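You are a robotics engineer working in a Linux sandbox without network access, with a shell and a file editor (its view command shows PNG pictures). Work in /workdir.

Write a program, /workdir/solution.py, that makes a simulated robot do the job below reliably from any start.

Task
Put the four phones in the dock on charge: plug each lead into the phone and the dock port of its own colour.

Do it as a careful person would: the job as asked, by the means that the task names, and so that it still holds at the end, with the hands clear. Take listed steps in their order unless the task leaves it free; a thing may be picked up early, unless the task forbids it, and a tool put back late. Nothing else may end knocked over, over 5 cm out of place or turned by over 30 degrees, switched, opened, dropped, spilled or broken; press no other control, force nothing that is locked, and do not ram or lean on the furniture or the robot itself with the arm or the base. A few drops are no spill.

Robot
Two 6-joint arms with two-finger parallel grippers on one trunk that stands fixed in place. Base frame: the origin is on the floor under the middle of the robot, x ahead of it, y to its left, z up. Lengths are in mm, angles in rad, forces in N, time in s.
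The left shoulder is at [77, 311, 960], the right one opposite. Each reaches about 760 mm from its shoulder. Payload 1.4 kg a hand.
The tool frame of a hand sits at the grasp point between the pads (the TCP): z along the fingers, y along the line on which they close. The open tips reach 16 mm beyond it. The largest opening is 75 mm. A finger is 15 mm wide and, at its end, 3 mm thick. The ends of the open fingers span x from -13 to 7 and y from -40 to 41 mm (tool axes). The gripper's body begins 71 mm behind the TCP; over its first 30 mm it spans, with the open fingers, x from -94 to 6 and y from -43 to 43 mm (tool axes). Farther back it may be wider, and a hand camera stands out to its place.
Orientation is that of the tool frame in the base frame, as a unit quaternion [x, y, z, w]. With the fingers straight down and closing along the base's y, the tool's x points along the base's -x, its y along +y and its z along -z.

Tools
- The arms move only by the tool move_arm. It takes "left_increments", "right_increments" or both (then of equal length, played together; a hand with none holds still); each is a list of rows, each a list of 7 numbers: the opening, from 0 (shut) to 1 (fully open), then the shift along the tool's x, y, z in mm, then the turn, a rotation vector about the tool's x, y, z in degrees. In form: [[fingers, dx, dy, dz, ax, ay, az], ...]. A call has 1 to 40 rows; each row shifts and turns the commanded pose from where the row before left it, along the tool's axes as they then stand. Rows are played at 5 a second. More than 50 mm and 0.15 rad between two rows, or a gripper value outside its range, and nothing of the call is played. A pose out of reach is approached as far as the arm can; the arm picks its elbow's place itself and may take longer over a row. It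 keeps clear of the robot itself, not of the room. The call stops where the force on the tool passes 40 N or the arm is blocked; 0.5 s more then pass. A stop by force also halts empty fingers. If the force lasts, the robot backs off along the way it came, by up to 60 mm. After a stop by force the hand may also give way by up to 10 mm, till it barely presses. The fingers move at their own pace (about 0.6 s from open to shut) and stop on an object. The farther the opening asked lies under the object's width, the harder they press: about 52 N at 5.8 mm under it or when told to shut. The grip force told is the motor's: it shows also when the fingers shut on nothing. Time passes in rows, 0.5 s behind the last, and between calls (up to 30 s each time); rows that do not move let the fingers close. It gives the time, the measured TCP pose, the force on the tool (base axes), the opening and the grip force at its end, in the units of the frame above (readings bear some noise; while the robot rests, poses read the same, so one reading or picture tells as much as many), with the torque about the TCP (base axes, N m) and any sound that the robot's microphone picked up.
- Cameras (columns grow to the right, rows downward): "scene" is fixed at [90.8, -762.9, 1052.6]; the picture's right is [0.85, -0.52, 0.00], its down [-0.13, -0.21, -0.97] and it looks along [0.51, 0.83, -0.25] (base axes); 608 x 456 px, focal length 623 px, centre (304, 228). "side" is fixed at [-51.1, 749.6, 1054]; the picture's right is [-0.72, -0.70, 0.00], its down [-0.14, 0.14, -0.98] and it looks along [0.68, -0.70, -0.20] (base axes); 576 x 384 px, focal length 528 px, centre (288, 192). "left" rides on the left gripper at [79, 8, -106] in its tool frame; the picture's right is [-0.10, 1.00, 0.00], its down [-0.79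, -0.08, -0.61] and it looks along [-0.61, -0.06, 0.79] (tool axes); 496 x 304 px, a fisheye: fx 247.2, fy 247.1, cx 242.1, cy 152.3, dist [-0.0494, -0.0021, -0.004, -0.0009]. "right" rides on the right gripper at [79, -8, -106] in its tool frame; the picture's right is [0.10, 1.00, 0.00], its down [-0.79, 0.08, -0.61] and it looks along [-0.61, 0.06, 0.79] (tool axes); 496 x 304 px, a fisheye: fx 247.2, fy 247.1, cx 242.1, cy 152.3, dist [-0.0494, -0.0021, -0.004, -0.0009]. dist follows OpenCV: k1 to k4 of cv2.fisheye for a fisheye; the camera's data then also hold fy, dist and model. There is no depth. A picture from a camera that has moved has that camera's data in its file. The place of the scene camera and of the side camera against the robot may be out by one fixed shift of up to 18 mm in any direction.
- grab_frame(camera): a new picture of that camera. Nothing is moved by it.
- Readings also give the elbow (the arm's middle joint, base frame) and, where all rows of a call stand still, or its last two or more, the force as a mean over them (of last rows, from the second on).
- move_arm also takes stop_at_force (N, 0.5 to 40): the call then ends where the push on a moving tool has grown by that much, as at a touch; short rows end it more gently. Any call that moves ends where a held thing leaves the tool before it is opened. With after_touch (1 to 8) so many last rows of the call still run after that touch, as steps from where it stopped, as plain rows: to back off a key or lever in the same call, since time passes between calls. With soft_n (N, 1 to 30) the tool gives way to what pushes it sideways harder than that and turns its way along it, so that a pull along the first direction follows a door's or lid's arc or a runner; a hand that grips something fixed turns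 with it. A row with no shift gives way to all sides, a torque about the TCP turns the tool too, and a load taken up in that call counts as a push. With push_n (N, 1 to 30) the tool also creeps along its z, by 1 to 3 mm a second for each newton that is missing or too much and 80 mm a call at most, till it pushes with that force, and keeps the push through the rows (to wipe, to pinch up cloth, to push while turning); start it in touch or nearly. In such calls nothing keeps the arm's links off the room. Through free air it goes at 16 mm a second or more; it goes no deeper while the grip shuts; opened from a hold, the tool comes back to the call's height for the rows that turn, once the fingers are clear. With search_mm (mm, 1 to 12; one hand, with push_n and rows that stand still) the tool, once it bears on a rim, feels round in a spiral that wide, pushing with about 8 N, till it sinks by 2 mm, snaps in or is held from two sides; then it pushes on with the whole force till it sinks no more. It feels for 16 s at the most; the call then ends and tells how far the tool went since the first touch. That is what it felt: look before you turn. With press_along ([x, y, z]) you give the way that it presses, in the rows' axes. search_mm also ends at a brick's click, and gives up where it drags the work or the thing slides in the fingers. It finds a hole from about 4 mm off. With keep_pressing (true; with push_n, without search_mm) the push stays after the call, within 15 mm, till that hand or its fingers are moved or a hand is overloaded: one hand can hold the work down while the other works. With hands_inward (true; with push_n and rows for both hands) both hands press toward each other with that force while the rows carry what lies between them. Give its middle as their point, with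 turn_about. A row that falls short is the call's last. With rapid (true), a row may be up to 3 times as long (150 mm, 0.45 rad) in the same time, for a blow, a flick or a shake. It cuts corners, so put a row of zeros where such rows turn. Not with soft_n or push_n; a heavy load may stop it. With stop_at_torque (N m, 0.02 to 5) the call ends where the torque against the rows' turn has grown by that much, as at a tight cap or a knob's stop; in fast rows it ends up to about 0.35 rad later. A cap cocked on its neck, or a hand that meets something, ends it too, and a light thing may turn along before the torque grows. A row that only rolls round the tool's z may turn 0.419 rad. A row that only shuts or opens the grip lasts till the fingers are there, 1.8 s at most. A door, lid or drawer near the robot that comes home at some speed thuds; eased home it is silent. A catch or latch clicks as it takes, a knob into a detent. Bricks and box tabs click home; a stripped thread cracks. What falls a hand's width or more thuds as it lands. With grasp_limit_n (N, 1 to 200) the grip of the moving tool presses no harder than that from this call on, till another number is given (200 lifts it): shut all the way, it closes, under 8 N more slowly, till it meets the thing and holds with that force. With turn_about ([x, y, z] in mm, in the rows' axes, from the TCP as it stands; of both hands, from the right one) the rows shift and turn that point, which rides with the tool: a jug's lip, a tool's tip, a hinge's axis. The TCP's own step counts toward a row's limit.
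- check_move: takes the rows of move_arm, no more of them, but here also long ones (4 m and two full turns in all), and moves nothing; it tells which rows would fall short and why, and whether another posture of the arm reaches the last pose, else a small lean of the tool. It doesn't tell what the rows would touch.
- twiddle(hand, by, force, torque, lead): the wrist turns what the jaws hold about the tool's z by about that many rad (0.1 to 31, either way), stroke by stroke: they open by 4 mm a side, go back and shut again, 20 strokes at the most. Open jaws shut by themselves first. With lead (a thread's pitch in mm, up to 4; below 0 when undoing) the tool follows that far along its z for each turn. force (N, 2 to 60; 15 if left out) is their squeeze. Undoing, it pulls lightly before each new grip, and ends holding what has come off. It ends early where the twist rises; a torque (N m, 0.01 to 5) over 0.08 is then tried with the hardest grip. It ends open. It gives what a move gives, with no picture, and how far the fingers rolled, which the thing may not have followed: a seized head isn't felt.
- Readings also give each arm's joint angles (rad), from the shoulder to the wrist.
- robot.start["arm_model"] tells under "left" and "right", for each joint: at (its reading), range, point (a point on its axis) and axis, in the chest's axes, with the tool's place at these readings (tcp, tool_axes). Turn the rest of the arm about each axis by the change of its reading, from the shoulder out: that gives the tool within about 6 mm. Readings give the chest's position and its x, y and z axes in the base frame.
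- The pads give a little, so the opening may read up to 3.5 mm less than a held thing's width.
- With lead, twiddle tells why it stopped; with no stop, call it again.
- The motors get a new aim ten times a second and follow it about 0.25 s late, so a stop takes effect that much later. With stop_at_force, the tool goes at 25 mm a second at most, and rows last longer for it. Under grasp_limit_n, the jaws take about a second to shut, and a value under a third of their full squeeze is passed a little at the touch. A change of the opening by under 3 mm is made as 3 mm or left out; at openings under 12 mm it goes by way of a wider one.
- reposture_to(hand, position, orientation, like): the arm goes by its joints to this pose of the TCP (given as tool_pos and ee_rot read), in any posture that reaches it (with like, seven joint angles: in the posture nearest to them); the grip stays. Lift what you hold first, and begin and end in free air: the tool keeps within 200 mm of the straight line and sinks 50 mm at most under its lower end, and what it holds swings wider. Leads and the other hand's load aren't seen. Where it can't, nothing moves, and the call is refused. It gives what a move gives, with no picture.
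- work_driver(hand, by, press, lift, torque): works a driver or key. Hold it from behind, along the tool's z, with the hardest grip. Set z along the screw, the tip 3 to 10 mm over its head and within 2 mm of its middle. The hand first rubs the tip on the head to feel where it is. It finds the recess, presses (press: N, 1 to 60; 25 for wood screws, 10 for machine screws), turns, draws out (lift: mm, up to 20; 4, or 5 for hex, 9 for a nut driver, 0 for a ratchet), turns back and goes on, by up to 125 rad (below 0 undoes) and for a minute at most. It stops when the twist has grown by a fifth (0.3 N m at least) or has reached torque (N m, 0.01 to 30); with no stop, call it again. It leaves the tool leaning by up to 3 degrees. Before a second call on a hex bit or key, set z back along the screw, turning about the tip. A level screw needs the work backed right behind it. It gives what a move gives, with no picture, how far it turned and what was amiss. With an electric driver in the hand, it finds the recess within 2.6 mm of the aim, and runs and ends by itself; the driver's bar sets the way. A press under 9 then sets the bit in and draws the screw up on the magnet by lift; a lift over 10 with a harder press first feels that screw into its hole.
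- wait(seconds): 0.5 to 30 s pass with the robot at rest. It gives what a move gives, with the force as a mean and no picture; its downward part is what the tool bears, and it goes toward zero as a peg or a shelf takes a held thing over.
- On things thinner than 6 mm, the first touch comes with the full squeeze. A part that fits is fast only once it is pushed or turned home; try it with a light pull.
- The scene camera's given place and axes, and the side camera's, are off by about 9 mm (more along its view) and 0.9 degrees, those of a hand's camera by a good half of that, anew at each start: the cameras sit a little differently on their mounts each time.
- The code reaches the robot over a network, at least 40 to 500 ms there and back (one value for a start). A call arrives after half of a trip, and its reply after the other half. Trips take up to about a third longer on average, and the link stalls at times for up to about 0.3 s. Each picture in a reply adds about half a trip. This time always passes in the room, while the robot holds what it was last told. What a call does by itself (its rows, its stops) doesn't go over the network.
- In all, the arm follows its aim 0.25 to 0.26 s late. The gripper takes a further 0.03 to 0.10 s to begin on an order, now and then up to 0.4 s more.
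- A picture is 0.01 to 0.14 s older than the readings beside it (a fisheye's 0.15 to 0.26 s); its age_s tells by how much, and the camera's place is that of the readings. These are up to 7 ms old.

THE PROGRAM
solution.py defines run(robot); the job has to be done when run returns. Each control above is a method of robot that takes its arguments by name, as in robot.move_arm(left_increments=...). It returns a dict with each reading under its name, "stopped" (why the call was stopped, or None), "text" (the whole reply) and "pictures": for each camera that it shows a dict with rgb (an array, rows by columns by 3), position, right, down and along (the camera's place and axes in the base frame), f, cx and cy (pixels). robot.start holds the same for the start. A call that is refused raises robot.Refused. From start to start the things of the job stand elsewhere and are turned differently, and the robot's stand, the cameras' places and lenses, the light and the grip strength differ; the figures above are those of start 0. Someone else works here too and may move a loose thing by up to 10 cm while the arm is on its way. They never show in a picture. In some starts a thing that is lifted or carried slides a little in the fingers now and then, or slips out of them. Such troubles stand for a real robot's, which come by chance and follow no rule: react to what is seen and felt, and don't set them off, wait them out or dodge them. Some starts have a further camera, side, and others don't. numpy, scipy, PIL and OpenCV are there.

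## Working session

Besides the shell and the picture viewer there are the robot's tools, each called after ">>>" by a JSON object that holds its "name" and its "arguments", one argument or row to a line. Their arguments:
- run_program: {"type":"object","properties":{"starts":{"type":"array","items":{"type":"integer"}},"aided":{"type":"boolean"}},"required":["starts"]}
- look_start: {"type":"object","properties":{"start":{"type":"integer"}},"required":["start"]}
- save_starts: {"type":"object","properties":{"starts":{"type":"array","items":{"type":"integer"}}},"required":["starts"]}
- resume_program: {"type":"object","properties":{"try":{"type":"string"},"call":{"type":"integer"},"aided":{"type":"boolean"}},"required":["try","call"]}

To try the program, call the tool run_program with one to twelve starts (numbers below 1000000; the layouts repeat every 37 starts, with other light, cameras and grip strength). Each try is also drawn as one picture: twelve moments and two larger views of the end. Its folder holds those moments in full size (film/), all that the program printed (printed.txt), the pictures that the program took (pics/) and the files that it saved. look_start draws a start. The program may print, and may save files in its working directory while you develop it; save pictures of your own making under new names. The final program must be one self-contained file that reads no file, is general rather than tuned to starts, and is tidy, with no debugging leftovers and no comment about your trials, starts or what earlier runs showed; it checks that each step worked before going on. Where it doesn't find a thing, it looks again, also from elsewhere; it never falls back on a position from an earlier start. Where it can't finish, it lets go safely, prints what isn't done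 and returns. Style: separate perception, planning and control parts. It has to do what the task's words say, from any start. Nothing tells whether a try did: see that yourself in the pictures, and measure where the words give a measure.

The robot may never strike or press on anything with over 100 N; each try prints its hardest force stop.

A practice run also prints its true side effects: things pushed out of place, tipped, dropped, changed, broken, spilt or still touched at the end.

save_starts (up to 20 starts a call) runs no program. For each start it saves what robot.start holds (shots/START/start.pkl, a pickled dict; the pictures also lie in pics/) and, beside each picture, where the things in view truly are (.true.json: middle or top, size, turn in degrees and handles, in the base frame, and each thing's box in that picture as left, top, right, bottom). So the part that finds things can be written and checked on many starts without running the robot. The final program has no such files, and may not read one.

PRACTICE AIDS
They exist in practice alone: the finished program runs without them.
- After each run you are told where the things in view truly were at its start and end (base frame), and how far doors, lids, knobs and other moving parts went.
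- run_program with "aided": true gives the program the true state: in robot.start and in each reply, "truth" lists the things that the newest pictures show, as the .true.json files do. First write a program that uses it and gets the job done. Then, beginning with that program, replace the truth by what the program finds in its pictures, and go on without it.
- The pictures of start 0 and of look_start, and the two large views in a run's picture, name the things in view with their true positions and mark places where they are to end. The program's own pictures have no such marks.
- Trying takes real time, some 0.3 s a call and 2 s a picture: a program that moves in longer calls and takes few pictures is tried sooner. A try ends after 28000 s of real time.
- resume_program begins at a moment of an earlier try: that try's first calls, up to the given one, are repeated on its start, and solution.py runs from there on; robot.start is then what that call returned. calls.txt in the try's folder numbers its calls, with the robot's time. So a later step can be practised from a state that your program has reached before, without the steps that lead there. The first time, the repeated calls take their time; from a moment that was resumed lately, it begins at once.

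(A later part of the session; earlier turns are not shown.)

```bash
cd /workdir; wc -l src/*; cat src/a_head.py src/c_model.py
```

```text
   156 src/a_head.py
   503 src/b_perception.py
   142 src/c_model.py
   377 src/d_planning.py
   533 src/e_control.py
   328 src/f_job.py
  2039 total
"""Put the four phones in the dock on charge.

Each lead goes with its wide plug into the dock port of its colour and with its slim plug
into the phone of its colour. All fine work is guided by the hand cameras.

Lengths are in mm, forces in N and turns in degrees (joint angles in rad). Unless said
otherwise, poses are in the dock frame: its origin lies on the bench under the middle of the
dock's front, x points into the dock, y to the left and z up.
"""
import contextlib
import copy
import functools
import itertools
import re
from collections import namedtuple

import cv2
import numpy as np
from scipy.ndimage import gaussian_filter1d, maximum_filter
from scipy.optimize import least_squares
from scipy.spatial.transform import Rotation

# ======================================================================================
# Shapes of the things and of the hand
# ======================================================================================

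# The body of a plug and the length of its metal tip.
PlugShape = namedtuple("PlugShape", "name length width height tip")
WIDE = PlugShape("wide", 26.0, 16.0, 9.0, 9.0)
SLIM = PlugShape("slim", 23.0, 13.0, 8.0, 7.0)
PLUG_ROUNDING = 1.0
# A lead lies in a U: at these distances behind a plug its cord bulges out by so much.
CORD_BULGE = (60, 120, 145), (0, 6, 3)

COLOURS = ("yellow", "purple", "green", "orange")
BENCH_HEIGHT = 720.0
DOCK_DEPTH, DOCK_HALF_WIDTH, DOCK_TOP = 144.0, 185.0, 58.0
# Lowest and highest corners of the dock's body and of the phones on it.
DOCK_BOXES = [((0, -DOCK_HALF_WIDTH, 0), (DOCK_DEPTH, DOCK_HALF_WIDTH, 44)), ((0, -170, 0), (DOCK_DEPTH, 170, DOCK_TOP))]
RAILS_Y, RAIL_TOP = (164.0, 82.0, 0.0, -82.0, -164.0), 54.0
DOCK_PORTS_Y, DOCK_PORT_Z = (164.0, 82.0, -82.0, -164.0), 22.0
PHONE_PORTS_Y, PHONE_PORT_Z = (123.0, 41.0, -41.0, -123.0), 51.0

FULL_OPENING = 75.0
# The corner of the fingertips on the camera's side, in the tool frame. A "hand pose" has its
# origin there and the tool's axes.
TIP_CORNER = np.array([7.0, 0.0, 16.0])
# Sections of a finger in the hand frame: z, x of its far edge, thickness.
FINGER_SECTIONS = np.array([[0, -11, 3], [-16, -23, 6], [-36, -42, 17], [-56, -67, 29], [-74, -101, 38]], float)

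X_AXIS, Y_AXIS, Z_AXIS = np.eye(3)


class Trouble(Exception):
    """A step did not work out."""


# ======================================================================================
# Geometry
# ======================================================================================

def frame(rotation=None, origin=(0.0, 0.0, 0.0)):
    pose = np.eye(4)
    if rotation is not None:
        pose[:3, :3] = rotation
    pose[:3, 3] = origin
    return pose


def invert(pose):
    return frame(pose[:3, :3].T, -pose[:3, :3].T @ pose[:3, 3])


def carry(pose, points):
    return np.asarray(points, float) @ pose[:3, :3].T + pose[:3, 3]


def twist(vector):
    """The pose of a shift and a rotation vector."""
    return frame(cv2.Rodrigues(np.radians(np.asarray(vector[3:], float)))[0], vector[:3])


def untwist(pose):
    return np.r_[pose[:3, 3], Rotation.from_matrix(pose[:3, :3]).as_rotvec(degrees=True)]


def level(x, y, z, yaw=0.0):
    return twist([x, y, z, 0, 0, yaw])


def shifted(pose, by):
    return frame(pose[:3, :3], pose[:3, 3] + by)


def apart(pose, other):
    return float(np.linalg.norm(pose[:3, 3] - other[:3, 3]))


def moved(before, after, point):
    """How a point of a thing has shifted from one pose of the thing to another, along its former axes."""
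    return carry(invert(before) @ after, point) - point


def heading(pose):
    """The yaw of a plug or of a hand, read from its y axis."""
    return float(np.degrees(np.arctan2(-pose[0, 1], pose[1, 1])))


def bearing(start, end):
    """The yaw of the way from one point to another."""
    return float(np.degrees(np.arctan2(end[1] - start[1], end[0] - start[0])))


def at_height(pose, height):
    return shifted(pose, (0, 0, height - pose[2, 3]))


def flat(pose, height=0.0):
    """A level pose with the place and the heading of this one."""
    return level(*pose[:2, 3], height, heading(pose))


def hand_at(site, tilt, roll=0.0):
    """Fingers down at a level site, leaning back by tilt so that the camera looks along its x."""
    return site @ twist([0, 0, 0, roll, 0, 0]) @ twist([0, 0, 0, 0, 180 - tilt, 0])


def hand_pose(point, yaw, tilt):
    return hand_at(level(*point, yaw), tilt)


def unit(vectors):
    return vectors / (np.linalg.norm(vectors, axis=-1, keepdims=True) + 1e-9)


def rotation_of(columns):
    u, _, vt = np.linalg.svd(np.array(columns, float).T)
    return u @ vt


def in_sight(points, eye, boxes):
    """Which points can be seen from eye past the boxes."""
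    seen = np.ones(points.shape[:-1], bool)
    for low, high in boxes:
        near, far = ((np.asarray(corner) + margin - eye) / (points - eye + 1e-9) for corner, margin in ((low, -2), (high, 2)))
        seen &= np.minimum(near, far).max(axis=-1) > np.minimum(1, np.maximum(near, far).min(axis=-1))
    return seen


def port_pose(slot, shape):
    """The pose of a plug that is home in its port."""
    if shape is WIDE:
        return level(0, DOCK_PORTS_Y[slot], DOCK_PORT_Z)
    return level(0, PHONE_PORTS_Y[slot], PHONE_PORT_Z)


# ======================================================================================
# Models of an arm and of the dock
# ======================================================================================

class Chain:
    """An arm's kinematics as its motors read them: joint angles to hand pose in the base frame."""

    JOINTS = [0, 1, 3, 4, 5, 6]
    STIFFNESS = np.array([280.0, 300.0, 300.0, 15.0, 11.0, 10.0]) * 1000  # N mm / rad

    def __init__(self, start, side):
        model = start["arm_model"][side]
        chest = np.array(start["chest position"])
        self.rest = np.array(model["at"])[self.JOINTS]
        self.limits = np.array(model["range"])[self.JOINTS]
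        self.points = np.array(model["point"])[self.JOINTS] + chest
        self.axes = unit(np.array(model["axis"])[self.JOINTS])
        self.hand = frame(rotation_of(model["tool_axes"]), model["tcp"] + chest) @ frame(origin=TIP_CORNER)

    def forward(self, angles):
        """The hand pose and its Jacobian."""
        pose, points, axes = np.eye(4), [], []
        for point, axis, angle in zip(self.points, self.axes, angles - self.rest):
            points.append(carry(pose, point))
            axes.append(pose[:3, :3] @ axis)
            turn = cv2.Rodrigues(axis * angle)[0]
            pose = pose @ frame(turn, point - turn @ point)
        pose = pose @ self.hand
        return pose, np.c_[np.cross(axes, pose[:3, 3] - points), axes].T

    def inverse(self, target, angles, offsets=0.0):
        """The joint angles for a hand pose, found from angles near them, and by how much they miss it."""
        lever = np.repeat([1.0, 200.0], 3)
        for _ in range(30):
            pose, jacobian = self.forward(angles + offsets)
            turn = cv2.Rodrigues(target[:3, :3] @ pose[:3, :3].T)[0].ravel()
            miss = np.r_[target[:3, 3] - pose[:3, 3], turn] * lever
            if np.linalg.norm(miss) < 0.003:
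                break
            jacobian *= lever[:, None]
            step = np.linalg.solve(jacobian.T @ jacobian + 4 * np.eye(6), jacobian.T @ miss)
            angles = np.clip(angles + step * min(1.0, 0.4 / np.abs(step).max()), *self.limits.T)
        return angles, np.linalg.norm(miss)


class Calibration:
    """Where the hand truly is against the dock, given the joint readings: a Kalman filter.

    Its state is the dock's place and yaw in the base frame, the offsets of the joints, the
    offset of the hand, and a passing offset of the hand that fades as the arm moves on.
    """

    DOCK, JOINTS, HAND, PASSING = slice(0, 4), slice(4, 10), slice(10, 16), slice(16, 22)
    PASSING_SPREAD = np.repeat([1.5, 0.6], 3)

    def __init__(self, chain, dock):
        self.chain = chain
        self.state = np.r_[dock[:3, 3], heading(dock), np.zeros(18)]
        spread = np.r_[30, 30, 10, 8, 1.5, 1.5, 1.5, 4, 4, 4, 3, 3, 3, 1, 1, 1, self.PASSING_SPREAD]
        self.covariance = np.diag(spread ** 2.0)

    @property
    def dock(self):
        return level(*self.state[self.DOCK])

    def hand(self, angles, state=None):
        state = self.state if state is None else state
        arm = self.chain.forward(angles + np.radians(state[self.JOINTS]))[0]
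        return invert(level(*state[self.DOCK])) @ arm @ twist(state[self.HAND] + state[self.PASSING])

    def angles(self, hand, near):
        """The readings at which the hand has this pose, and by how much they miss it."""
        target = self.dock @ hand @ invert(twist(self.state[self.HAND] + self.state[self.PASSING]))
        return self.chain.inverse(target, near, np.radians(self.state[self.JOINTS]))

    def slopes(self, angles):
        back = invert(self.hand(angles))
        return np.stack([untwist(back @ self.hand(angles, self.state + 0.01 * step)) / 0.01
                         for step in np.eye(len(self.state))], axis=1)

    def doubt(self, angles):
        """The covariance of the hand's pose, in its own axes."""
        slopes = self.slopes(angles)
        return slopes @ self.covariance @ slopes.T

    def travel(self, distance):
        fading = np.ones(len(self.state))
        fading[self.PASSING] = np.exp(-distance / 200)
        self.state *= fading
        self.covariance *= np.outer(fading, fading)
        self.covariance[self.PASSING, self.PASSING] += np.diag((1 - fading[self.PASSING] ** 2) * self.PASSING_SPREAD ** 2)

    def loosen(self, play):
        """Allow for the hand to have given way by about this much, unseen by the motors."""
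        self.covariance[self.PASSING, self.PASSING] += np.diag(np.repeat([play, play / 3], 3) ** 2)

    def loosen_dock(self, play):
        """Allow for the dock to have slid by about this much."""
        self.covariance[self.DOCK, self.DOCK] += np.diag([play, play, 0, play / 3]) ** 2

    def absorb(self, angles, hand, information):
        """Take in a measured pose of the hand, with the information in it (in the hand's axes)."""
        before = self.state.copy()
        for _ in range(2):
            slopes = self.slopes(angles)
            surprise = untwist(invert(self.hand(angles)) @ hand) + slopes @ (self.state - before)
            shared = self.covariance @ slopes.T
            gain = shared @ np.linalg.solve(np.eye(6) + information @ slopes @ shared, information)
            self.state = before + gain @ surprise
        self.covariance -= gain @ shared.T
        self.covariance = (self.covariance + self.covariance.T) / 2


class Dock:
    """What both arms know of the dock: its slots' colours, the ports that may hold a plug, and
    those whose plug has been pressed home."""

    def __init__(self):
        self.paints = None
        self.occupied, self.latched = set(), set()
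        self.snaps, self.popped = 0, False

    def hear(self, reply):
        """A plug snaps when it goes home and pops when it is pulled out."""
        words = re.findall("[a-z]+", reply["text"])
        self.snaps += "snap" in words
        if "pop" in words:
            self.latched.clear()
            self.popped = True

    def plug_boxes(self, cord=10, but=None):
        """The room that the plugged plugs take, with so much of their cords."""
        boxes = []
        for slot, shape in self.occupied - {but}:
            port, half = port_pose(slot, shape)[:3, 3], np.array([0, shape.width, shape.height]) / 2
            boxes.append((port - half - (shape.length + cord) * X_AXIS, port + half))
        return boxes

    def boxes(self):
        return DOCK_BOXES + self.plug_boxes()
```

```bash
cd /workdir; cat src/f_job.py
```

```text
# ======================================================================================
# The job
# ======================================================================================

# The inner leads go first, so that no plug is carried past the plugs of another lead.
SLOT_ORDER = (1, 0, 2, 3)
ROUNDS, TRIES_A_ROUND = 3, 10
# How far the dock is moved: back from the robot, off a cord under its side, off one under its rear corner, and in all.
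BACK_PUSH, SIDE_PUSH, CORNER_CARRY, DOCK_LEEWAY = 25.0, 22.0, 28.0, 40.0
# How far a plug may seem to stand out; more is allowed once it has been pressed home, as phones have some play.
HOME_TOLERANCE, LATCHED_TOLERANCE = 1.5, 3.2


class Job:
    """Each arm plugs in the leads on its side while the other holds the dock."""

    def __init__(self, robot):
        self.dock = Dock()
        self.left, self.right = Arm(robot, "left", self.dock), Arm(robot, "right", self.dock)
        self.left.partner, self.right.partner = self.right, self.left
        self.takers = {(slot, shape): self.own_arm(slot) for slot in range(4) for shape in (WIDE, SLIM)}
        self.plugged = set()
        self.tried, self.combs = [], 0

    def own_arm(self, slot):
        return self.left if DOCK_PORTS_Y[slot] > 0 else self.right

    def loose(self, slot):
        return [shape for shape in (WIDE, SLIM) if (slot, shape) not in self.plugged]

    def find_dock(self):
        for arm in (self.left, self.right):
            locate_dock(arm)
            park(arm)

    def make_room(self, home):
        for _ in range(2):
            back, aside, _ = moved(home, self.left.calibration.dock, DOCK_DEPTH / 2 * X_AXIS)
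            leeway = min(BACK_PUSH, np.sqrt(max(0, DOCK_LEEWAY ** 2 - aside ** 2))) - back
            distance = min(plan_room([self.own_arm(slot) for slot in range(4)]), leeway)
            if distance < 8:
                return
            with self.attempt():
                push_dock(self.left, hand_pose((-12, 0, 25), 0, 30), X_AXIS, distance)
                self.find_dock()

    def take_dock_off(self, slot):
        """Move the dock aside if it stands on the cord of a lead."""
        arm, sightings = self.own_arm(slot), []
        for pose in survey_poses(DOCK_PORTS_Y[slot], False)[:3]:
            arm.fly_near(pose)
            known = self.look_for_lead(arm, slot, sightings)
            if len(known) == 2:
                break
        depth, x = run_under_dock(known.values())
        if depth > 0 and x > DOCK_DEPTH / 2:
            home = arm.calibration.dock
            for _ in range(3):
                distance = CORNER_CARRY + arm.sign * moved(home, arm.calibration.dock, (x, arm.sign * DOCK_HALF_WIDTH, 0))[1]
                if distance > 8:
                    with self.attempt():
                        lift_dock(arm, distance)
                        self.find_dock()
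        elif depth > -4:
            push_dock(arm, hand_at(level(70, arm.sign * (DOCK_HALF_WIDTH + 3), 26), 10, -arm.sign * 25), -arm.sign * Y_AXIS, SIDE_PUSH)
            self.find_dock()

    def take_lead_off(self, upper, lower):
        """Lay a lead aside if it lies over the cord of another."""
        arm, sightings = self.own_arm(upper), []
        arm.fly_near(survey_poses(DOCK_PORTS_Y[upper], False)[0])
        plugs = self.look_for_lead(arm, upper, sightings).values()
        plug = next((plug for plug in plugs if plug.bench.lies_over(plug, self.dock.paints[lower])), None)
        if plug:
            arm.fly_near(hand_pose(plug.pose[:3, 3] + (-125, 0, 125), 0, 0))
            grip = plan_lift(arm, plug._replace(bench=BenchMap(arm.look(), arm.camera, self.dock.boxes(), plug.pose[:3, 3], 200)))
            if grip:
                arm.fly(shifted(grip.hand, HOVER_HEIGHT * Z_AXIS), grip.opening)
                self.use(arm, upper, grip)

    def get_ready(self):
        """Find the dock, free the inner leads of what lies on them, and make room for the hands."""
        self.right.fly_near(hand_pose((330, -400, 230), 0, 10))
        self.find_dock()
        home = self.left.calibration.dock
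        for inner, outer in ((1, 0), (2, 3)):
            with self.attempt():
                self.take_lead_off(outer, inner)
            with self.attempt():
                self.take_dock_off(inner)
            park(self.own_arm(inner))
        self.make_room(home)
        # The phones slide forward when the dock is moved.
        if apart(home, self.left.calibration.dock) > 6:
            with self.attempt():
                seat_phones(self.left)
                seat_phones(self.right)
                self.find_dock()

    def share_out_ports(self):
        """A port that is out of its arm's reach goes to the other arm."""
        for (slot, shape), arm in self.takers.items():
            port = port_pose(slot, shape)
            if not serves(arm, shape, port) and serves(arm.partner, shape, port):
                self.takers[slot, shape] = arm.partner

    def look_for_lead(self, arm, slot, sightings, near=None):
        """Look ahead, or at a plug near the hand, and bring the sightings of a lead's lying plugs up to date.

        Returns the likeliest of them by shape.
        """
        picture = arm.look()
        middle, radius = (near.pose[:3, 3], 110) if near else (arm.camera[:3, 3] + 140 * X_AXIS, 260)
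        bench = BenchMap(picture, arm.camera, self.dock.boxes(), middle, radius)
        seen = find_plugs(picture, arm.camera, bench, self.dock.paints[slot], self.loose(slot))
        sightings[:] = merge_sightings(sightings, seen, bench)
        return {plug.shape: plug for plug in best_reading(sightings, lambda plug: plug.quality - 0.37 + 60 / plug.distance)}

    def grips(self, arm, slot, known, fussy):
        """The ways to go on with a lead's lying plugs, the best first; None for those that don't work.

        The plug next to the dock should go ahead: the other then trails without making a loop.
        A plug that is the other arm's to take is only brought within its reach.
        """
        plugs, movable = sorted(known.values(), key=lambda plug: abs(plug.pose[1, 3])), []
        for plug, uncrowded in itertools.product(plugs, (True, False) if fussy else (False,)):
            taker, port = self.takers[slot, plug.shape], port_pose(slot, plug.shape)
            if taker is arm:
                yield plan_grip(arm, plug, port, uncrowded)
                if not arm.can_reach(*route(arm.hand, port_approach(plug.shape, port, GRIP_TILTS[plug.shape][-1], 4))):
                    continue
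            elif is_easy(taker, plug.shape, flat(plug.pose, plug.shape.height / 2)):
                return
            movable.append((arm, taker, plug, [other for other in plugs if other is not plug], uncrowded))
            yield plan_shift(*movable[-1])
            yield plan_draw(*movable[-1], PULL)
        yield from (plan_draw(*move, HOOK) for move in movable)

    def is_worth_trying(self, grip):
        return grip is not None and sum(old.kind == grip.kind and coincide(old.plug, grip.plug) for old in self.tried) < 2

    def approach_lead(self, arm, slot, fussy):
        """Find a lead's loose plugs and hover over the best grip. Returns it, or None."""
        sightings, poses = [], survey_poses(DOCK_PORTS_Y[slot], len(self.loose(slot)) == 1)
        park(arm.partner)
        for pose in poses:
            arm.fly_near(pose)
            known = self.look_for_lead(arm, slot, sightings)
            for _ in range(5):
                if len(known) < len(self.loose(slot)) and pose is not poses[-1]:
                    break
                grip = next(filter(self.is_worth_trying, self.grips(arm, slot, known, fussy)), None)
                if grip is None:
                    return None
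                arm.fly(shifted(grip.hand, HOVER_HEIGHT * Z_AXIS), grip.opening)
                if grip.kind in (PLUG_IN, SHIFT):
                    known = self.look_for_lead(arm, slot, sightings, grip.plug)
                    grip = follow_plug(arm, grip, known.get(grip.plug.shape))
                if grip:
                    return grip
        return None

    def let_go_in_port(self, slot, shape):
        arm = self.takers[slot, shape]
        self.dock.occupied.add((slot, shape))
        arm.set_opening(shape.width + 8)
        park(arm.partner)
        arm.move(shifted(arm.hand, HOVER_HEIGHT * Z_AXIS), speed=60)

    def plug_in(self, slot, shape, held):
        arm, port, snaps = self.takers[slot, shape], port_pose(slot, shape), self.dock.snaps
        try:
            arm.move(*plan_carry(arm, shape, held, port, len(self.loose(slot)) == 2))
            check_hold(arm, shape)
            hold_dock(arm.partner, port[1, 3])
            insert(arm, shape, self.dock.paints[slot], held, port)
        except Trouble:
            if arm.width > 2:
                put_down(arm, plan_rest(arm, shape, held, port))
            raise
        if self.dock.snaps > snaps:
            self.dock.latched.add((slot, shape))
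        self.let_go_in_port(slot, shape)

    def push_home(self, slot, shape, out):
        """Push a plug home that stands out of its port by this much."""
        arm, port = self.takers[slot, shape], port_pose(slot, shape)
        hold_dock(arm.partner, port[1, 3])
        try:
            push_in(arm, shape, grasp_in_port(arm, shape, shifted(port, -out * X_AXIS)), port, STRAIGHT_PUSHES)
            self.dock.latched.add((slot, shape))
        finally:
            self.let_go_in_port(slot, shape)

    def stand_out(self, slot, shape):
        """Look how far a plug stands out of its port: 0 if it is home, None if it is not seen in the port."""
        arm, port = self.takers[slot, shape], port_pose(slot, shape)
        tolerance, views = (LATCHED_TOLERANCE, 1) if (slot, shape) in self.dock.latched else (HOME_TOLERANCE, 2)
        outs, sighted = [], False
        park(arm.partner)
        for pose in port_views(arm.sign, port[1, 3]):
            arm.fly_near(pose)
            with contextlib.suppress(Trouble):
                picture, sighted = sight_dock(arm), True
                out = find_seated_plug(picture, invert(arm.sighting.pose), shape, self.dock.paints[slot], port)
                outs += [] if out is None else [out]
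            if sum(out < tolerance for out in outs) >= views:
                return 0
        if not sighted:
            raise Trouble("the dock is not where it was")
        return max(np.median(outs), tolerance) if outs else None

    def verify(self, slot, shape):
        """See whether a plug is home, and push it home if it stands out."""
        out = self.stand_out(slot, shape)
        self.plugged.discard((slot, shape))
        if out:
            self.push_home(slot, shape, out)
            out = self.stand_out(slot, shape)
        if out is None:
            self.dock.occupied.discard((slot, shape))
        elif out == 0:
            self.plugged.add((slot, shape))

    def verify_all(self):
        self.dock.popped = False
        for slot, shape in sorted(self.plugged):
            with self.attempt():
                self.verify(slot, shape)

    def recover(self):
        """Bring both hands clear, and find the dock anew if it has moved."""
        for arm in (self.left, self.right):
            park(arm)
        self.left.fly_near(hand_pose((-30, 100, 150), 0, 5))
        dock = self.left.calibration.dock
        self.left.look(2.0)
        sighted = self.left.sighting is not None
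        park(self.left)
        if not sighted or apart(dock, self.left.calibration.dock) > 5:
            self.find_dock()

    @contextlib.contextmanager
    def attempt(self):
        """Tell of a step that goes wrong, and get ready to go on."""
        try:
            yield
        except Trouble as trouble:
            print(f"Setback: {trouble}.")
            self.recover()

    def use(self, arm, slot, grip):
        """Do what a grip was planned for, from just above it."""
        self.tried.append(grip)
        if grip.kind == PLUG_IN:
            self.plug_in(slot, grip.plug.shape, pick_up(arm, grip))
            self.verify(slot, grip.plug.shape)
        elif grip.kind == HOOK:
            rake(arm, [grip.hand, *grip.way[1:-1]])
        else:
            (pick_up if grip.kind == SHIFT else pinch_cord)(arm, grip)
            put_down(arm, grip.way)

    def comb_out(self, slot):
        """Bring out the loose end of a lead whose other end is plugged in. Returns whether there was a way to."""
        arm = self.own_arm(slot)
        way = next((plan_comb(arm, slot, shape) for shape in (WIDE, SLIM) if (slot, shape) in self.plugged), None)
        if way is None or self.combs >= 2:
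            return False
        self.combs += 1
        park(arm.partner)
        arm.fly(shifted(way[0], HOVER_HEIGHT * Z_AXIS), 0)
        rake(arm, way)
        return True

    def advance(self, slot, fussy):
        """Plug in one end of a lead, or move it so that this can be done. Returns whether there was a way to."""
        for shape in self.loose(slot):
            if (slot, shape) in self.dock.occupied:
                self.verify(slot, shape)
                return True
        for arm in dict.fromkeys([self.own_arm(slot)] + [self.takers[slot, shape] for shape in self.loose(slot)]):
            grip = self.approach_lead(arm, slot, fussy)
            if grip:
                self.use(arm, slot, grip)
                return True
        return self.comb_out(slot)

    def connect(self, slot):
        """Plug in both ends of a lead, as far as that can be done now."""
        self.tried, self.combs, tries = [], 0, 0
        for _ in range(TRIES_A_ROUND):
            self.share_out_ports()
            if self.dock.popped:
                self.verify_all()
            loose = len(self.loose(slot))
            with self.attempt():
                if not loose or not self.advance(slot, tries < 2):
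                    return
            tries = tries + 1 if len(self.loose(slot)) == loose else 0

    def work(self):
        self.get_ready()
        for _ in range(ROUNDS):
            for slot in SLOT_ORDER:
                self.connect(slot)
            self.verify_all()
            if len(self.plugged) == 8:
                return

    def finish(self):
        """Take the hands clear and tell what is left undone."""
        for arm in (self.left, self.right):
            with contextlib.suppress(Trouble):
                park(arm)
        for slot in range(4):
            lead = f"the {COLOURS[self.dock.paints[slot]]} lead" if self.dock.paints else f"lead {slot + 1}"
            for shape in self.loose(slot):
                print(f"Not done: the {shape.name} plug of {lead} is not in its port.")


def run(robot):
    job = Job(robot)
    try:
        job.work()
    except (Trouble, robot.Refused) as trouble:
        print(f"Giving up: {trouble}.")
    job.finish()
```

```bash
cd /workdir; cat src/d_planning.py
```

```text
# ======================================================================================
# Planning
# ======================================================================================

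TRAVEL_HEIGHT = 105.0
HOVER_HEIGHT = 28.0
SHOVE_HEIGHT, SLIDE_HEIGHT = 3.0, 12.0
DRAG_HEIGHTS = (22.0, 42.0, 72.0)
# The cord of a lifted plug hangs down this far behind its front. To lay it down, that point is so far short of the port and so high.
HANGING_ARM = 68.0
LAYING_CURVE = ((250, 320), (250, 295), (190, 260), (125, 205), (75, 130))
CORD_WIDTH, CORD_OPENING = 4.0, 16.0
# The fingers must lean back far enough to clear the dock's front when the plug is home.
GRIP_TILTS = {WIDE: (30, 26, 23), SLIM: (30, 24, 18, 12)}
# Other leans fit into tighter places, but serve only to shift the plug.
SHIFT_TILTS, SHIFT_ROLLS = (18, 30, 6, -8, 40), (0, 9, -9, 17, -17)
# The bench's edge runs straight across before the robot; things are set down no farther than this before the dock's middle.
BENCH_MARGIN = 78.0

# A way to go on with a lying plug: take it to plug it in, or move it by its body, by a pinch on its
# cord or by a hook in the cord's bend. It holds the hand's pose on the bench, its opening and, for a move, the poses after that.
PLUG_IN, SHIFT, PULL, HOOK = "plug in", "shift", "pull", "hook"
Grip = namedtuple("Grip", "kind plug hand opening way", defaults=(None,))


def route(start, end):
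    """Hand poses that lead up, across and down from one pose to another."""
    if np.linalg.norm(start[:2, 3] - end[:2, 3]) < 30:
        return [end]
    return [at_height(pose, TRAVEL_HEIGHT) for pose in (start, end) if pose[2, 3] < TRAVEL_HEIGHT - 5] + [end]


@functools.lru_cache(maxsize=None)
def hand_hull(opening):
    """Points on the outside of the fingers and of the camera, in the hand frame."""
    points = [(72, 0, -122) + 26 * unit(np.array(way, float)) for way in itertools.product((-1, 0, 1), repeat=3)]
    for depth in np.arange(0, 75, 3.0):
        far, thick = (np.interp(depth, -FINGER_SECTIONS[:, 0], FINGER_SECTIONS[:, k]) for k in (1, 2))
        points += [(share * far, side * (opening / 2 + out * thick), -depth) for side in (1, -1)
                   for share, out in ((0, 0), (0, 0.5), (0, 1), (0.25, 1), (0.5, 1), (0.75, 0.5), (1, 0), (0.5, 0))]
    return np.array(points)


def plug_hull(shape, pose):
    """Points on the outside of a plug."""
    body = itertools.product((-shape.length, 0), (shape.width / 2, -shape.width / 2), (shape.height / 2, -shape.height / 2))
    tip = itertools.product((shape.tip,), (shape.width / 3, -shape.width / 3), (2, -2))
    return carry(pose, [*body, *tip])


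def loaded_hull(shape, held, opening):
    """Points on the outside of the hand and of the plug in it."""
    return np.vstack([hand_hull(opening), plug_hull(shape, held)])


def sweep(hands, points):
    """Where points of the hand get to on a way through these poses."""
    moves = [(start, untwist(invert(start) @ end)) for start, end in zip(hands, hands[1:])]
    return np.vstack([carry(start @ twist(share * move), points) for start, move in moves for share in np.linspace(0, 1, 20)])


def clearance(points, boxes):
    """The least distance of points from boxes and from the room under them."""
    gaps = [np.maximum(0, np.maximum(np.r_[low[:2], -np.inf] - points, points - high)) for low, high in boxes]
    return min((np.linalg.norm(gap, axis=-1).min() for gap in gaps), default=np.inf)


def is_crowded(bench, paint, site, width, opening):
    """Whether other cord lies where the fingers come down and close on a thing of this width."""
    zone = np.array([[x, side * y, 0] for x in range(-3, 13, 2) for y in np.arange(width / 2, opening / 2 + 4) for side in (1, -1)])
    shown = bench.at(carry(site, zone))
    shown[np.abs(zone[:, 1]) < width / 2 + 5, paint] = 0
    return (shown * (shown > 0.2)).sum(axis=1).mean() > 0.03


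def grip_site(pose, shape):
    """Where the fingertips' corner takes a plug: low, just ahead of its rear."""
    return flat(pose @ level(4 - shape.length, 0, 0), pose[2, 3] - shape.height / 2)


def holding(shape, tilt):
    """The pose of a plug in a hand that took it as planned."""
    return invert(hand_at(grip_site(np.eye(4), shape), tilt))


def before_port(port, shape, gap):
    """The pose of a plug whose tip is this far from its port."""
    return shifted(port, (-shape.tip - gap, 0, 0))


def port_approach(shape, port, tilt, gap):
    """The pose of a hand that holds a plug as planned, this far before its port."""
    return before_port(port, shape, gap) @ invert(holding(shape, tilt))


def serves(arm, shape, port):
    """Whether an arm reaches far enough to push a plug home."""
    return arm.spans(shifted(port @ invert(holding(shape, GRIP_TILTS[shape][0])), 5 * X_AXIS))


def plan_room(arms):
    """How far the dock has to go back for the hands to fit between it and the robot; arms are given by slot."""
    fitting = {}
    for distance in (0, 10, 20, 30):
        hands = [(arm, port_approach(WIDE, port_pose(slot, WIDE), GRIP_TILTS[WIDE][0], gap - distance))
                 for slot, arm in enumerate(arms) for gap in (5, 16)]
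        fitting[distance] = sum(arm.can_reach(*route(arm.hand, hand)) for arm, hand in hands)
        if fitting[distance] == len(hands):
            break
    return max(fitting, key=fitting.get)


def plan_grip(arm, plug, port, fussy):
    """A grip on a lying plug that serves to plug it into its port, or None."""
    site = flat(grip_site(plug.pose, plug.shape))
    openings = [opening for opening in (plug.shape.width + 14, plug.shape.width + 9)
                if not (fussy and is_crowded(plug.bench, plug.paint, site, plug.shape.width, opening))]
    for gap, tilt in itertools.product((10, 4), GRIP_TILTS[plug.shape]):
        hand = hand_at(site, tilt)
        fitting = [opening for opening in openings if clearance(carry(hand, hand_hull(opening)), arm.dock.boxes()) > 2.5]
        if fitting and arm.spans(port @ invert(holding(plug.shape, tilt))) \
                and arm.can_reach(*route(arm.hand, hand), *route(hand, port_approach(plug.shape, port, tilt, gap))):
            return Grip(PLUG_IN, plug, hand, fitting[0])
    return None


def follow_plug(arm, grip, plug):
    """The same grip on its plug as that is seen now; None if the plug is far from where the grip was planned."""
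    if plug is None or apart(plug.pose, grip.plug.pose) > 10 or abs(heading(invert(plug.pose) @ grip.plug.pose)) > 15:
        return None
    hand = flat(plug.pose) @ invert(flat(grip.plug.pose)) @ grip.hand
    if clearance(carry(hand, hand_hull(grip.opening)), arm.dock.boxes()) < 1 or not arm.can_reach(hand):
        return None
    return grip._replace(plug=plug, hand=hand)


def tight_hands(arm, plug, sites, width, opening, fussy):
    """A few hand poses on the bench, at these sites, that keep clear of the dock; the roomy and plain ones first."""
    hull, options = hand_hull(opening), []
    for index, site in enumerate(sites):
        if fussy and is_crowded(plug.bench, plug.paint, site, width, opening):
            continue
        for tilt, roll in itertools.product(SHIFT_TILTS, SHIFT_ROLLS):
            hand = hand_at(site, tilt, roll)
            hand = shifted(hand, -carry(hand, hull)[:, 2].min() * Z_AXIS)
            room = clearance(carry(hand, hull), arm.dock.boxes())
            if room > 2.5:
                options.append((index / len(sites) + abs(roll) / 9 + (tilt > 30) - min(room, 6.5) / 2, hand))
    hands = (hand for _, hand in sorted(options, key=lambda option: option[0]) if arm.spans(shifted(hand, 10 * X_AXIS)))
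    return itertools.islice((hand for hand in itertools.islice(hands, 25) if arm.can_reach(*route(arm.hand, hand))), 3)


def retaking(shape, spot):
    return spot @ invert(holding(shape, GRIP_TILTS[shape][1]))


def is_over_bench(arm, hand):
    return (arm.calibration.dock[:3, :3] @ hand[:3, 3])[0] > -BENCH_MARGIN


def is_easy(arm, shape, spot):
    """Whether a plug that lies here can be taken for plugging in with room and reach to spare."""
    hand = retaking(shape, spot)
    return is_over_bench(arm, hand) and clearance(carry(hand, hand_hull(shape.width + 9)), arm.dock.boxes()) > 8 \
        and arm.spans(shifted(hand, 25 * X_AXIS))


def low_way(arm, hand, end, hull, heights):
    """Hand poses that lead past the dock to an end pose, at the first of these heights that serves; or None."""
    boxes = arm.dock.boxes()
    margin = min(2, clearance(carry(hand, hull), boxes) - 0.5)
    step = end[:3, 3] - hand[:3, 3]
    for height, turns in itertools.product(heights, ([], [shifted(hand, min(0, step[0]) * X_AXIS)], [shifted(hand, step * Y_AXIS)])):
        way = [at_height(pose, end[2, 3] + height) for pose in (hand, *turns, end)] + [end]
        if clearance(sweep([hand] + way, hull), boxes) > margin:
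            return way if arm.can_reach(*way) else None
    return None


def way_to_spot(arm, taker, shape, hand, end, spot, hull, heights):
    """A low way to an end pose; None unless the plug is then easy for the taker to take at its spot."""
    way = is_over_bench(arm, end) and is_easy(taker, shape, spot) and low_way(arm, hand, end, hull, heights)
    return way if way and (taker is not arm or arm.can_reach(*way, shifted(retaking(shape, spot), -8 * X_AXIS))) else None


def free_steps(plug, others, fussy):
    """Shifts along the bench, the shortest first, that take a plug neither across nor onto its
    lead's other end and, if fussy, not onto other leads."""
    zone = carry(plug.pose, [[x, y, 0] for x in range(-30, 10, 3) for y in range(-18, 19, 3)])
    strands = np.array([carry(other.pose, -x * X_AXIS) for other in others for x in range(-10, 130, 5)]).reshape(-1, 1, 3)
    steps = [np.array([x, y, 0.0]) for x in range(-195, 31, 15) for y in range(-90, 91, 15) if np.hypot(x, y) > 20]
    for step in sorted(steps, key=np.linalg.norm):
        covered = np.vstack([zone + step, middle_of(plug) + np.outer(np.linspace(0, 1, 40), step)])
        if np.all(np.linalg.norm((strands - covered)[..., :2], axis=-1) > 4) \
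                and not (fussy and np.delete(plug.bench.at(zone + step), plug.paint, axis=1).sum(axis=1).mean() > 0.02):
            yield step


def plan_shift(arm, taker, plug, others, fussy):
    """A grip on a plug's body, from either end, and a way to a spot where it is easier to take; or None.

    A plug that lies too near the dock is shoved away from it so low that the fingers push its neighbours aside.
    """
    shape, opening = plug.shape, plug.shape.width + 9
    lying = flat(plug.pose, shape.height / 2)
    sites = [flat(lying @ level(x, 0, 0, turn)) for x, turn in ((4 - shape.length, 0), (-12, 0), (-4, 180), (12 - shape.length, 180))]
    shoves = [] if is_easy(arm, shape, lying) else [(x, y * np.sign(lying[1, 3]), 0) for x in (0, -20, -40) for y in range(10, 36, 5)]
    steps = [(step, SHOVE_HEIGHT) for step in shoves] + [(step, SLIDE_HEIGHT) for step in free_steps(plug, others, fussy)]
    for hand in tight_hands(arm, plug, sites, shape.width, opening, fussy):
        held = invert(hand) @ lying
        for limit, (step, height) in itertools.product((55, 25), steps):
            spot = level(*lying[:3, 3] + step, np.clip(heading(lying), -limit, limit))
            way = way_to_spot(arm, taker, shape, hand, spot @ invert(held), spot, loaded_hull(shape, held, opening), [height])
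            if way:
                return Grip(SHIFT, plug, hand, opening, way)
    return None


def plan_draw(arm, taker, plug, others, fussy, kind):
    """A pinch on a plug's cord or a hook in its bend, and a way that draws the plug to where it is easier to take; or None."""
    lying = flat(plug.pose, plug.shape.height / 2)
    cord = plug.bench.follow_cord(plug.paint, plug.pose, plug.shape)
    if kind == PULL:
        sites = [site for site in cord[2:18:2] if abs(heading(invert(lying) @ site)) < 40]
        width, opening, height, slack = CORD_WIDTH, CORD_OPENING, SLIDE_HEIGHT, 20
    else:
        sites, width, opening, height, slack = hook_sites(arm, lying, cord), 0, 0, 0, 35
    steps = [step for step in free_steps(plug, others, fussy) if unit(step) @ lying[:3, 0] < -0.65]
    for hand in tight_hands(arm, plug, sites, width, opening, fussy):
        for step in steps:
            end = shifted(hand, step + slack * unit(step))
            way = way_to_spot(arm, taker, plug.shape, hand, end, shifted(lying, step), hand_hull(opening), [height])
            if way:
                return Grip(kind, plug, hand, opening, way)
    return None


def hook_sites(arm, lying, cord):
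    """Sites just inside the bend of the cord that leads from a lying plug; none if it does not turn back."""
    points = carry(invert(lying), [site[:3, 3] for site in cord])
    bend = points[points[:, 0] < points[:, 0].min() + 6]
    if points[-1, 0] < bend[:, 0].max() + 10:
        return []
    inside = carry(lying, bend.mean(axis=0) + 14 * X_AXIS)
    return [level(*inside[:2], 0, yaw) for yaw in (heading(lying), bearing(arm.shoulder, inside))]


def plan_lift(arm, plug):
    """A pinch on the bend of a lead, and a way that lifts all of it off the bench and lays it down farther out; or None."""
    ahead = flat(plug.pose)[:3, 0]
    bend = min(plug.bench.follow_cord(plug.paint, plug.pose, plug.shape), key=lambda site: site[:3, 3] @ ahead)
    for hand in tight_hands(arm, plug, [bend, bend @ level(0, 0, 0, 180)], CORD_WIDTH, CORD_OPENING, False):
        rise = [shifted(hand, along * ahead + height * Z_AXIS) for along, height in ((0, 0), (15, 60), (65, 140), (125, 200))]
        for back, out in ((40, 120), (0, 120), (0, 90)):
            step = (-back, arm.sign * out, 0) @ arm.calibration.dock[:3, :3]
            way = rise[1:] + [shifted(pose, step) for pose in reversed(rise)]
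            if (not back or is_over_bench(arm, way[-1])) and arm.can_reach(*route(arm.hand, hand), *way):
                return Grip(PULL, plug, hand, CORD_OPENING, way)
    return None


def run_under_dock(plugs):
    """How far under the dock's side the cords behind these lying plugs run, at the most, and at which x."""
    strands = [carry(plug.pose, (-length, side * np.interp(length, *CORD_BULGE), 0))
               for plug in plugs for length in range(26, 146, 4) for side in (1, -1)]
    return max(((DOCK_HALF_WIDTH - abs(y), x) for x, y, _ in strands if 0 < x < DOCK_DEPTH), default=(-np.inf, 0))


def plan_comb(arm, slot, shape):
    """Hand poses that run shut fingers along the cord of a plugged plug, so that the lead's
    other end comes out beside the dock; or None."""
    port_y = port_pose(slot, shape)[1, 3]
    side = np.sign(port_y)
    boxes = DOCK_BOXES + arm.dock.plug_boxes(cord=4) + arm.dock.plug_boxes(cord=45, but=(slot, shape))
    for x, tilt in itertools.product((-46, -52, -58, -64), (30, 23)):
        way = [hand_pose(point, 0, tilt) for point in
               ((x, port_y - side * 30, 0), (x, side * (DOCK_HALF_WIDTH + 35), 0), (20, port_y + side * 300, 0))]
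        if clearance(sweep(way, hand_hull(0)), boxes) > 3 and arm.can_reach(*route(arm.hand, way[0]), *way[1:]):
            return way
    return None


def plan_rest(arm, shape, held, port):
    """Hand poses that lay the held plug down where it is easy to take again: aside of its port, so that
    its cord lies slack, or else close by."""
    hand, hull, side = arm.hand, loaded_hull(shape, held, shape.width + 10), np.sign(port[1, 3])
    steps = sorted(itertools.product((0, -15, -30), side * np.arange(-45, 241, 15)), key=np.linalg.norm)
    spots = [shifted(at_height(hand @ held, shape.height / 2), (x, y, 0)) for x, y in steps]
    if hand[0, 3] < 20 and abs(hand[1, 3]) < DOCK_HALF_WIDTH + 60:
        spots[:0] = [level(x, port[1, 3] + side * y, shape.height / 2, side * np.sign(y) * yaw)
                     for y in (90, 120, 150, -90) for x in (-50, -38, -20, 0) for yaw in (55, 70)]
    ways = (way_to_spot(arm, arm, shape, hand, at_height(spot @ invert(held), 0), spot, hull,
                        (max(hand[2, 3], SLIDE_HEIGHT), DRAG_HEIGHTS[-1])) for spot in spots)
    return next(filter(None, ways), [at_height(hand, SLIDE_HEIGHT), at_height(hand, 0)])


def port_views(sign, port_y):
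    """Hand poses from which the camera looks steeply down on a plugged plug."""
    return [hand_pose((x, port_y + sign * y, z), 0, tilt) for x, y, z, tilt in ((-10, 0, 115, -15), (-10, 30, 115, -5), (-20, -20, 130, -15))]


def survey_poses(port_y, tethered):
    """Hand poses from which to look for a lead, the likeliest first."""
    sign = np.sign(port_y)
    front = [(-20, port_y + sign * 30, 140, -15), (-20, sign * 240, 140, -15), (-70, port_y - sign * 40, 170, -15)]
    side = [(35, sign * 280, 150, 0), (110, sign * 235, 150, 10), (110, sign * 340, 150, 10), (0, sign * 400, 170, -10),
            (190, sign * 190, 150, 20), (190, sign * 300, 170, 20), (110, sign * 440, 170, 10)]
    near = [(-100, sign * 300, 150, 0), (-120, port_y, 150, 0), (-90, sign * 430, 170, 0)]
    views = front + side + near[:2] if tethered else side[:3] + front[:2] + near[:1] + side[3:] + near[1:]
    return [hand_pose((x, y, z), 0, tilt) for x, y, z, tilt in views]


def drag_way(pose, goal, sign, height, yaw, swing):
    """Poses of a plug, low over the bench, from where it lay around the dock's corner to a goal.

    Swinging wide of the corner keeps the lead's other plug clear of it.
    """
    way = [at_height(pose, height)]
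    lane = sign * (DOCK_HALF_WIDTH + 65)
    x, y = pose[:2, 3]
    if x > -5:
        way += [level(min(x, max(x - 30, DOCK_DEPTH + 40)), sign * max(sign * y, sign * lane), height, yaw),
                level(goal[0, 3] - swing, lane, height, yaw / 2), level(goal[0, 3] - swing, goal[1, 3], height)]
    return way + [at_height(goal, height), goal]


def hanging_way(arm, plug, held, port):
    """Poses of a held plug that lift its whole lead off the bench and lay it down straight along
    the dock's front, towards a port; or None."""
    side = np.sign(port[1, 3])
    slant = min(15, bearing((abs(port[1, 3]), 0), (DOCK_HALF_WIDTH, 20)))
    lane = level(-40, port[1, 3], 0, -side * (90 + slant))
    way = [at_height(plug, LAYING_CURVE[-1][1])]
    for short, height in LAYING_CURVE:
        # High up, the wrist has to turn less and to lean back.
        poses = (frame(origin=carry(lane, (-short, 0, height))) @ twist([0, 0, 0, 0, -lean, 0])
                 @ level(0, 0, 0, heading(lane) + side * turn) @ level(HANGING_ARM, 0, 0)
                 for turn, lean in sorted(itertools.product(range(0, 46, 5), repeat=2), key=sum))
        way.append(next((pose for pose in poses if arm.spans(shifted(pose @ invert(held), 15 * Z_AXIS))), None))
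    return way if all(pose is not None for pose in way) else None


def plan_carry(arm, shape, held, port, hanging):
    """Hand poses that bring the held plug near its port, to where the plain front of the dock is
    behind it as the camera sees it. Its lead is dragged along or, if that is asked for and can be done, hangs."""
    hull, plug, side = loaded_hull(shape, held, shape.width), arm.hand @ held, np.sign(port[1, 3])
    asides = ([(0, side * y, 0) for y in (41, -41)] if shape is WIDE else [(0, 0, -18)]) + [(0, 0, 55)]
    yaws, swings = (np.clip(heading(plug), -30, 30), 0), (30, 15, 0) if plug[0, 3] > -5 else (0,)
    stops = {(aside, gap): shifted(before_port(port, shape, gap), aside) for aside in asides for gap in (14, 9, 5)}
    laying = hanging and hanging_way(arm, plug, held, port)
    hanging_ways = (laying + [level(*stop[:2, 3], max(stop[2, 3], DRAG_HEIGHTS[-1]), -side * 30), stop] for stop in stops.values() if laying)
    drag_ways = (drag_way(plug, stops[aside, gap], side, height, yaw, swing)
                 for aside, height, gap, yaw, swing in itertools.product(asides, DRAG_HEIGHTS, (14, 9, 5), yaws, swings))
    for poses in itertools.chain(hanging_ways, drag_ways):
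        way = [pose @ invert(held) for pose in poses]
        onward = way + [before_port(port, shape, 5) @ invert(held)]
        if clearance(sweep(onward, hull), arm.dock.boxes()) > 2 and clearance(sweep(way, hull), arm.dock.plug_boxes(cord=45)) > 7 \
                and arm.can_reach(*onward):
            return way
    raise Trouble("there is no way to the port")


def can_plug_in(arm, shape, held, port):
    """Whether the hand can bring a plug home as it holds it."""
    way = [before_port(port, shape, 5) @ invert(held), port @ invert(held)]
    return clearance(carry(way[1], hand_hull(shape.width)), DOCK_BOXES) > 0 and arm.can_reach(*way)


def hold_poses(arm, port_y):
    """Hand poses that press a rail of the dock down without being in the other hand's way."""
    poses = []
    for y in sorted((y for y in RAILS_Y if arm.sign * (y - port_y) > 120), key=lambda y: abs(abs(y - port_y) - 170)):
        yaw = bearing(arm.shoulder, (70, y))
        poses += [hand_pose((x, y, RAIL_TOP), turn, tilt) for x, turn, tilt in ((70, 0, 10), (70, yaw, 22), (50, yaw, 35), (40, yaw, 45))]
    return poses
```

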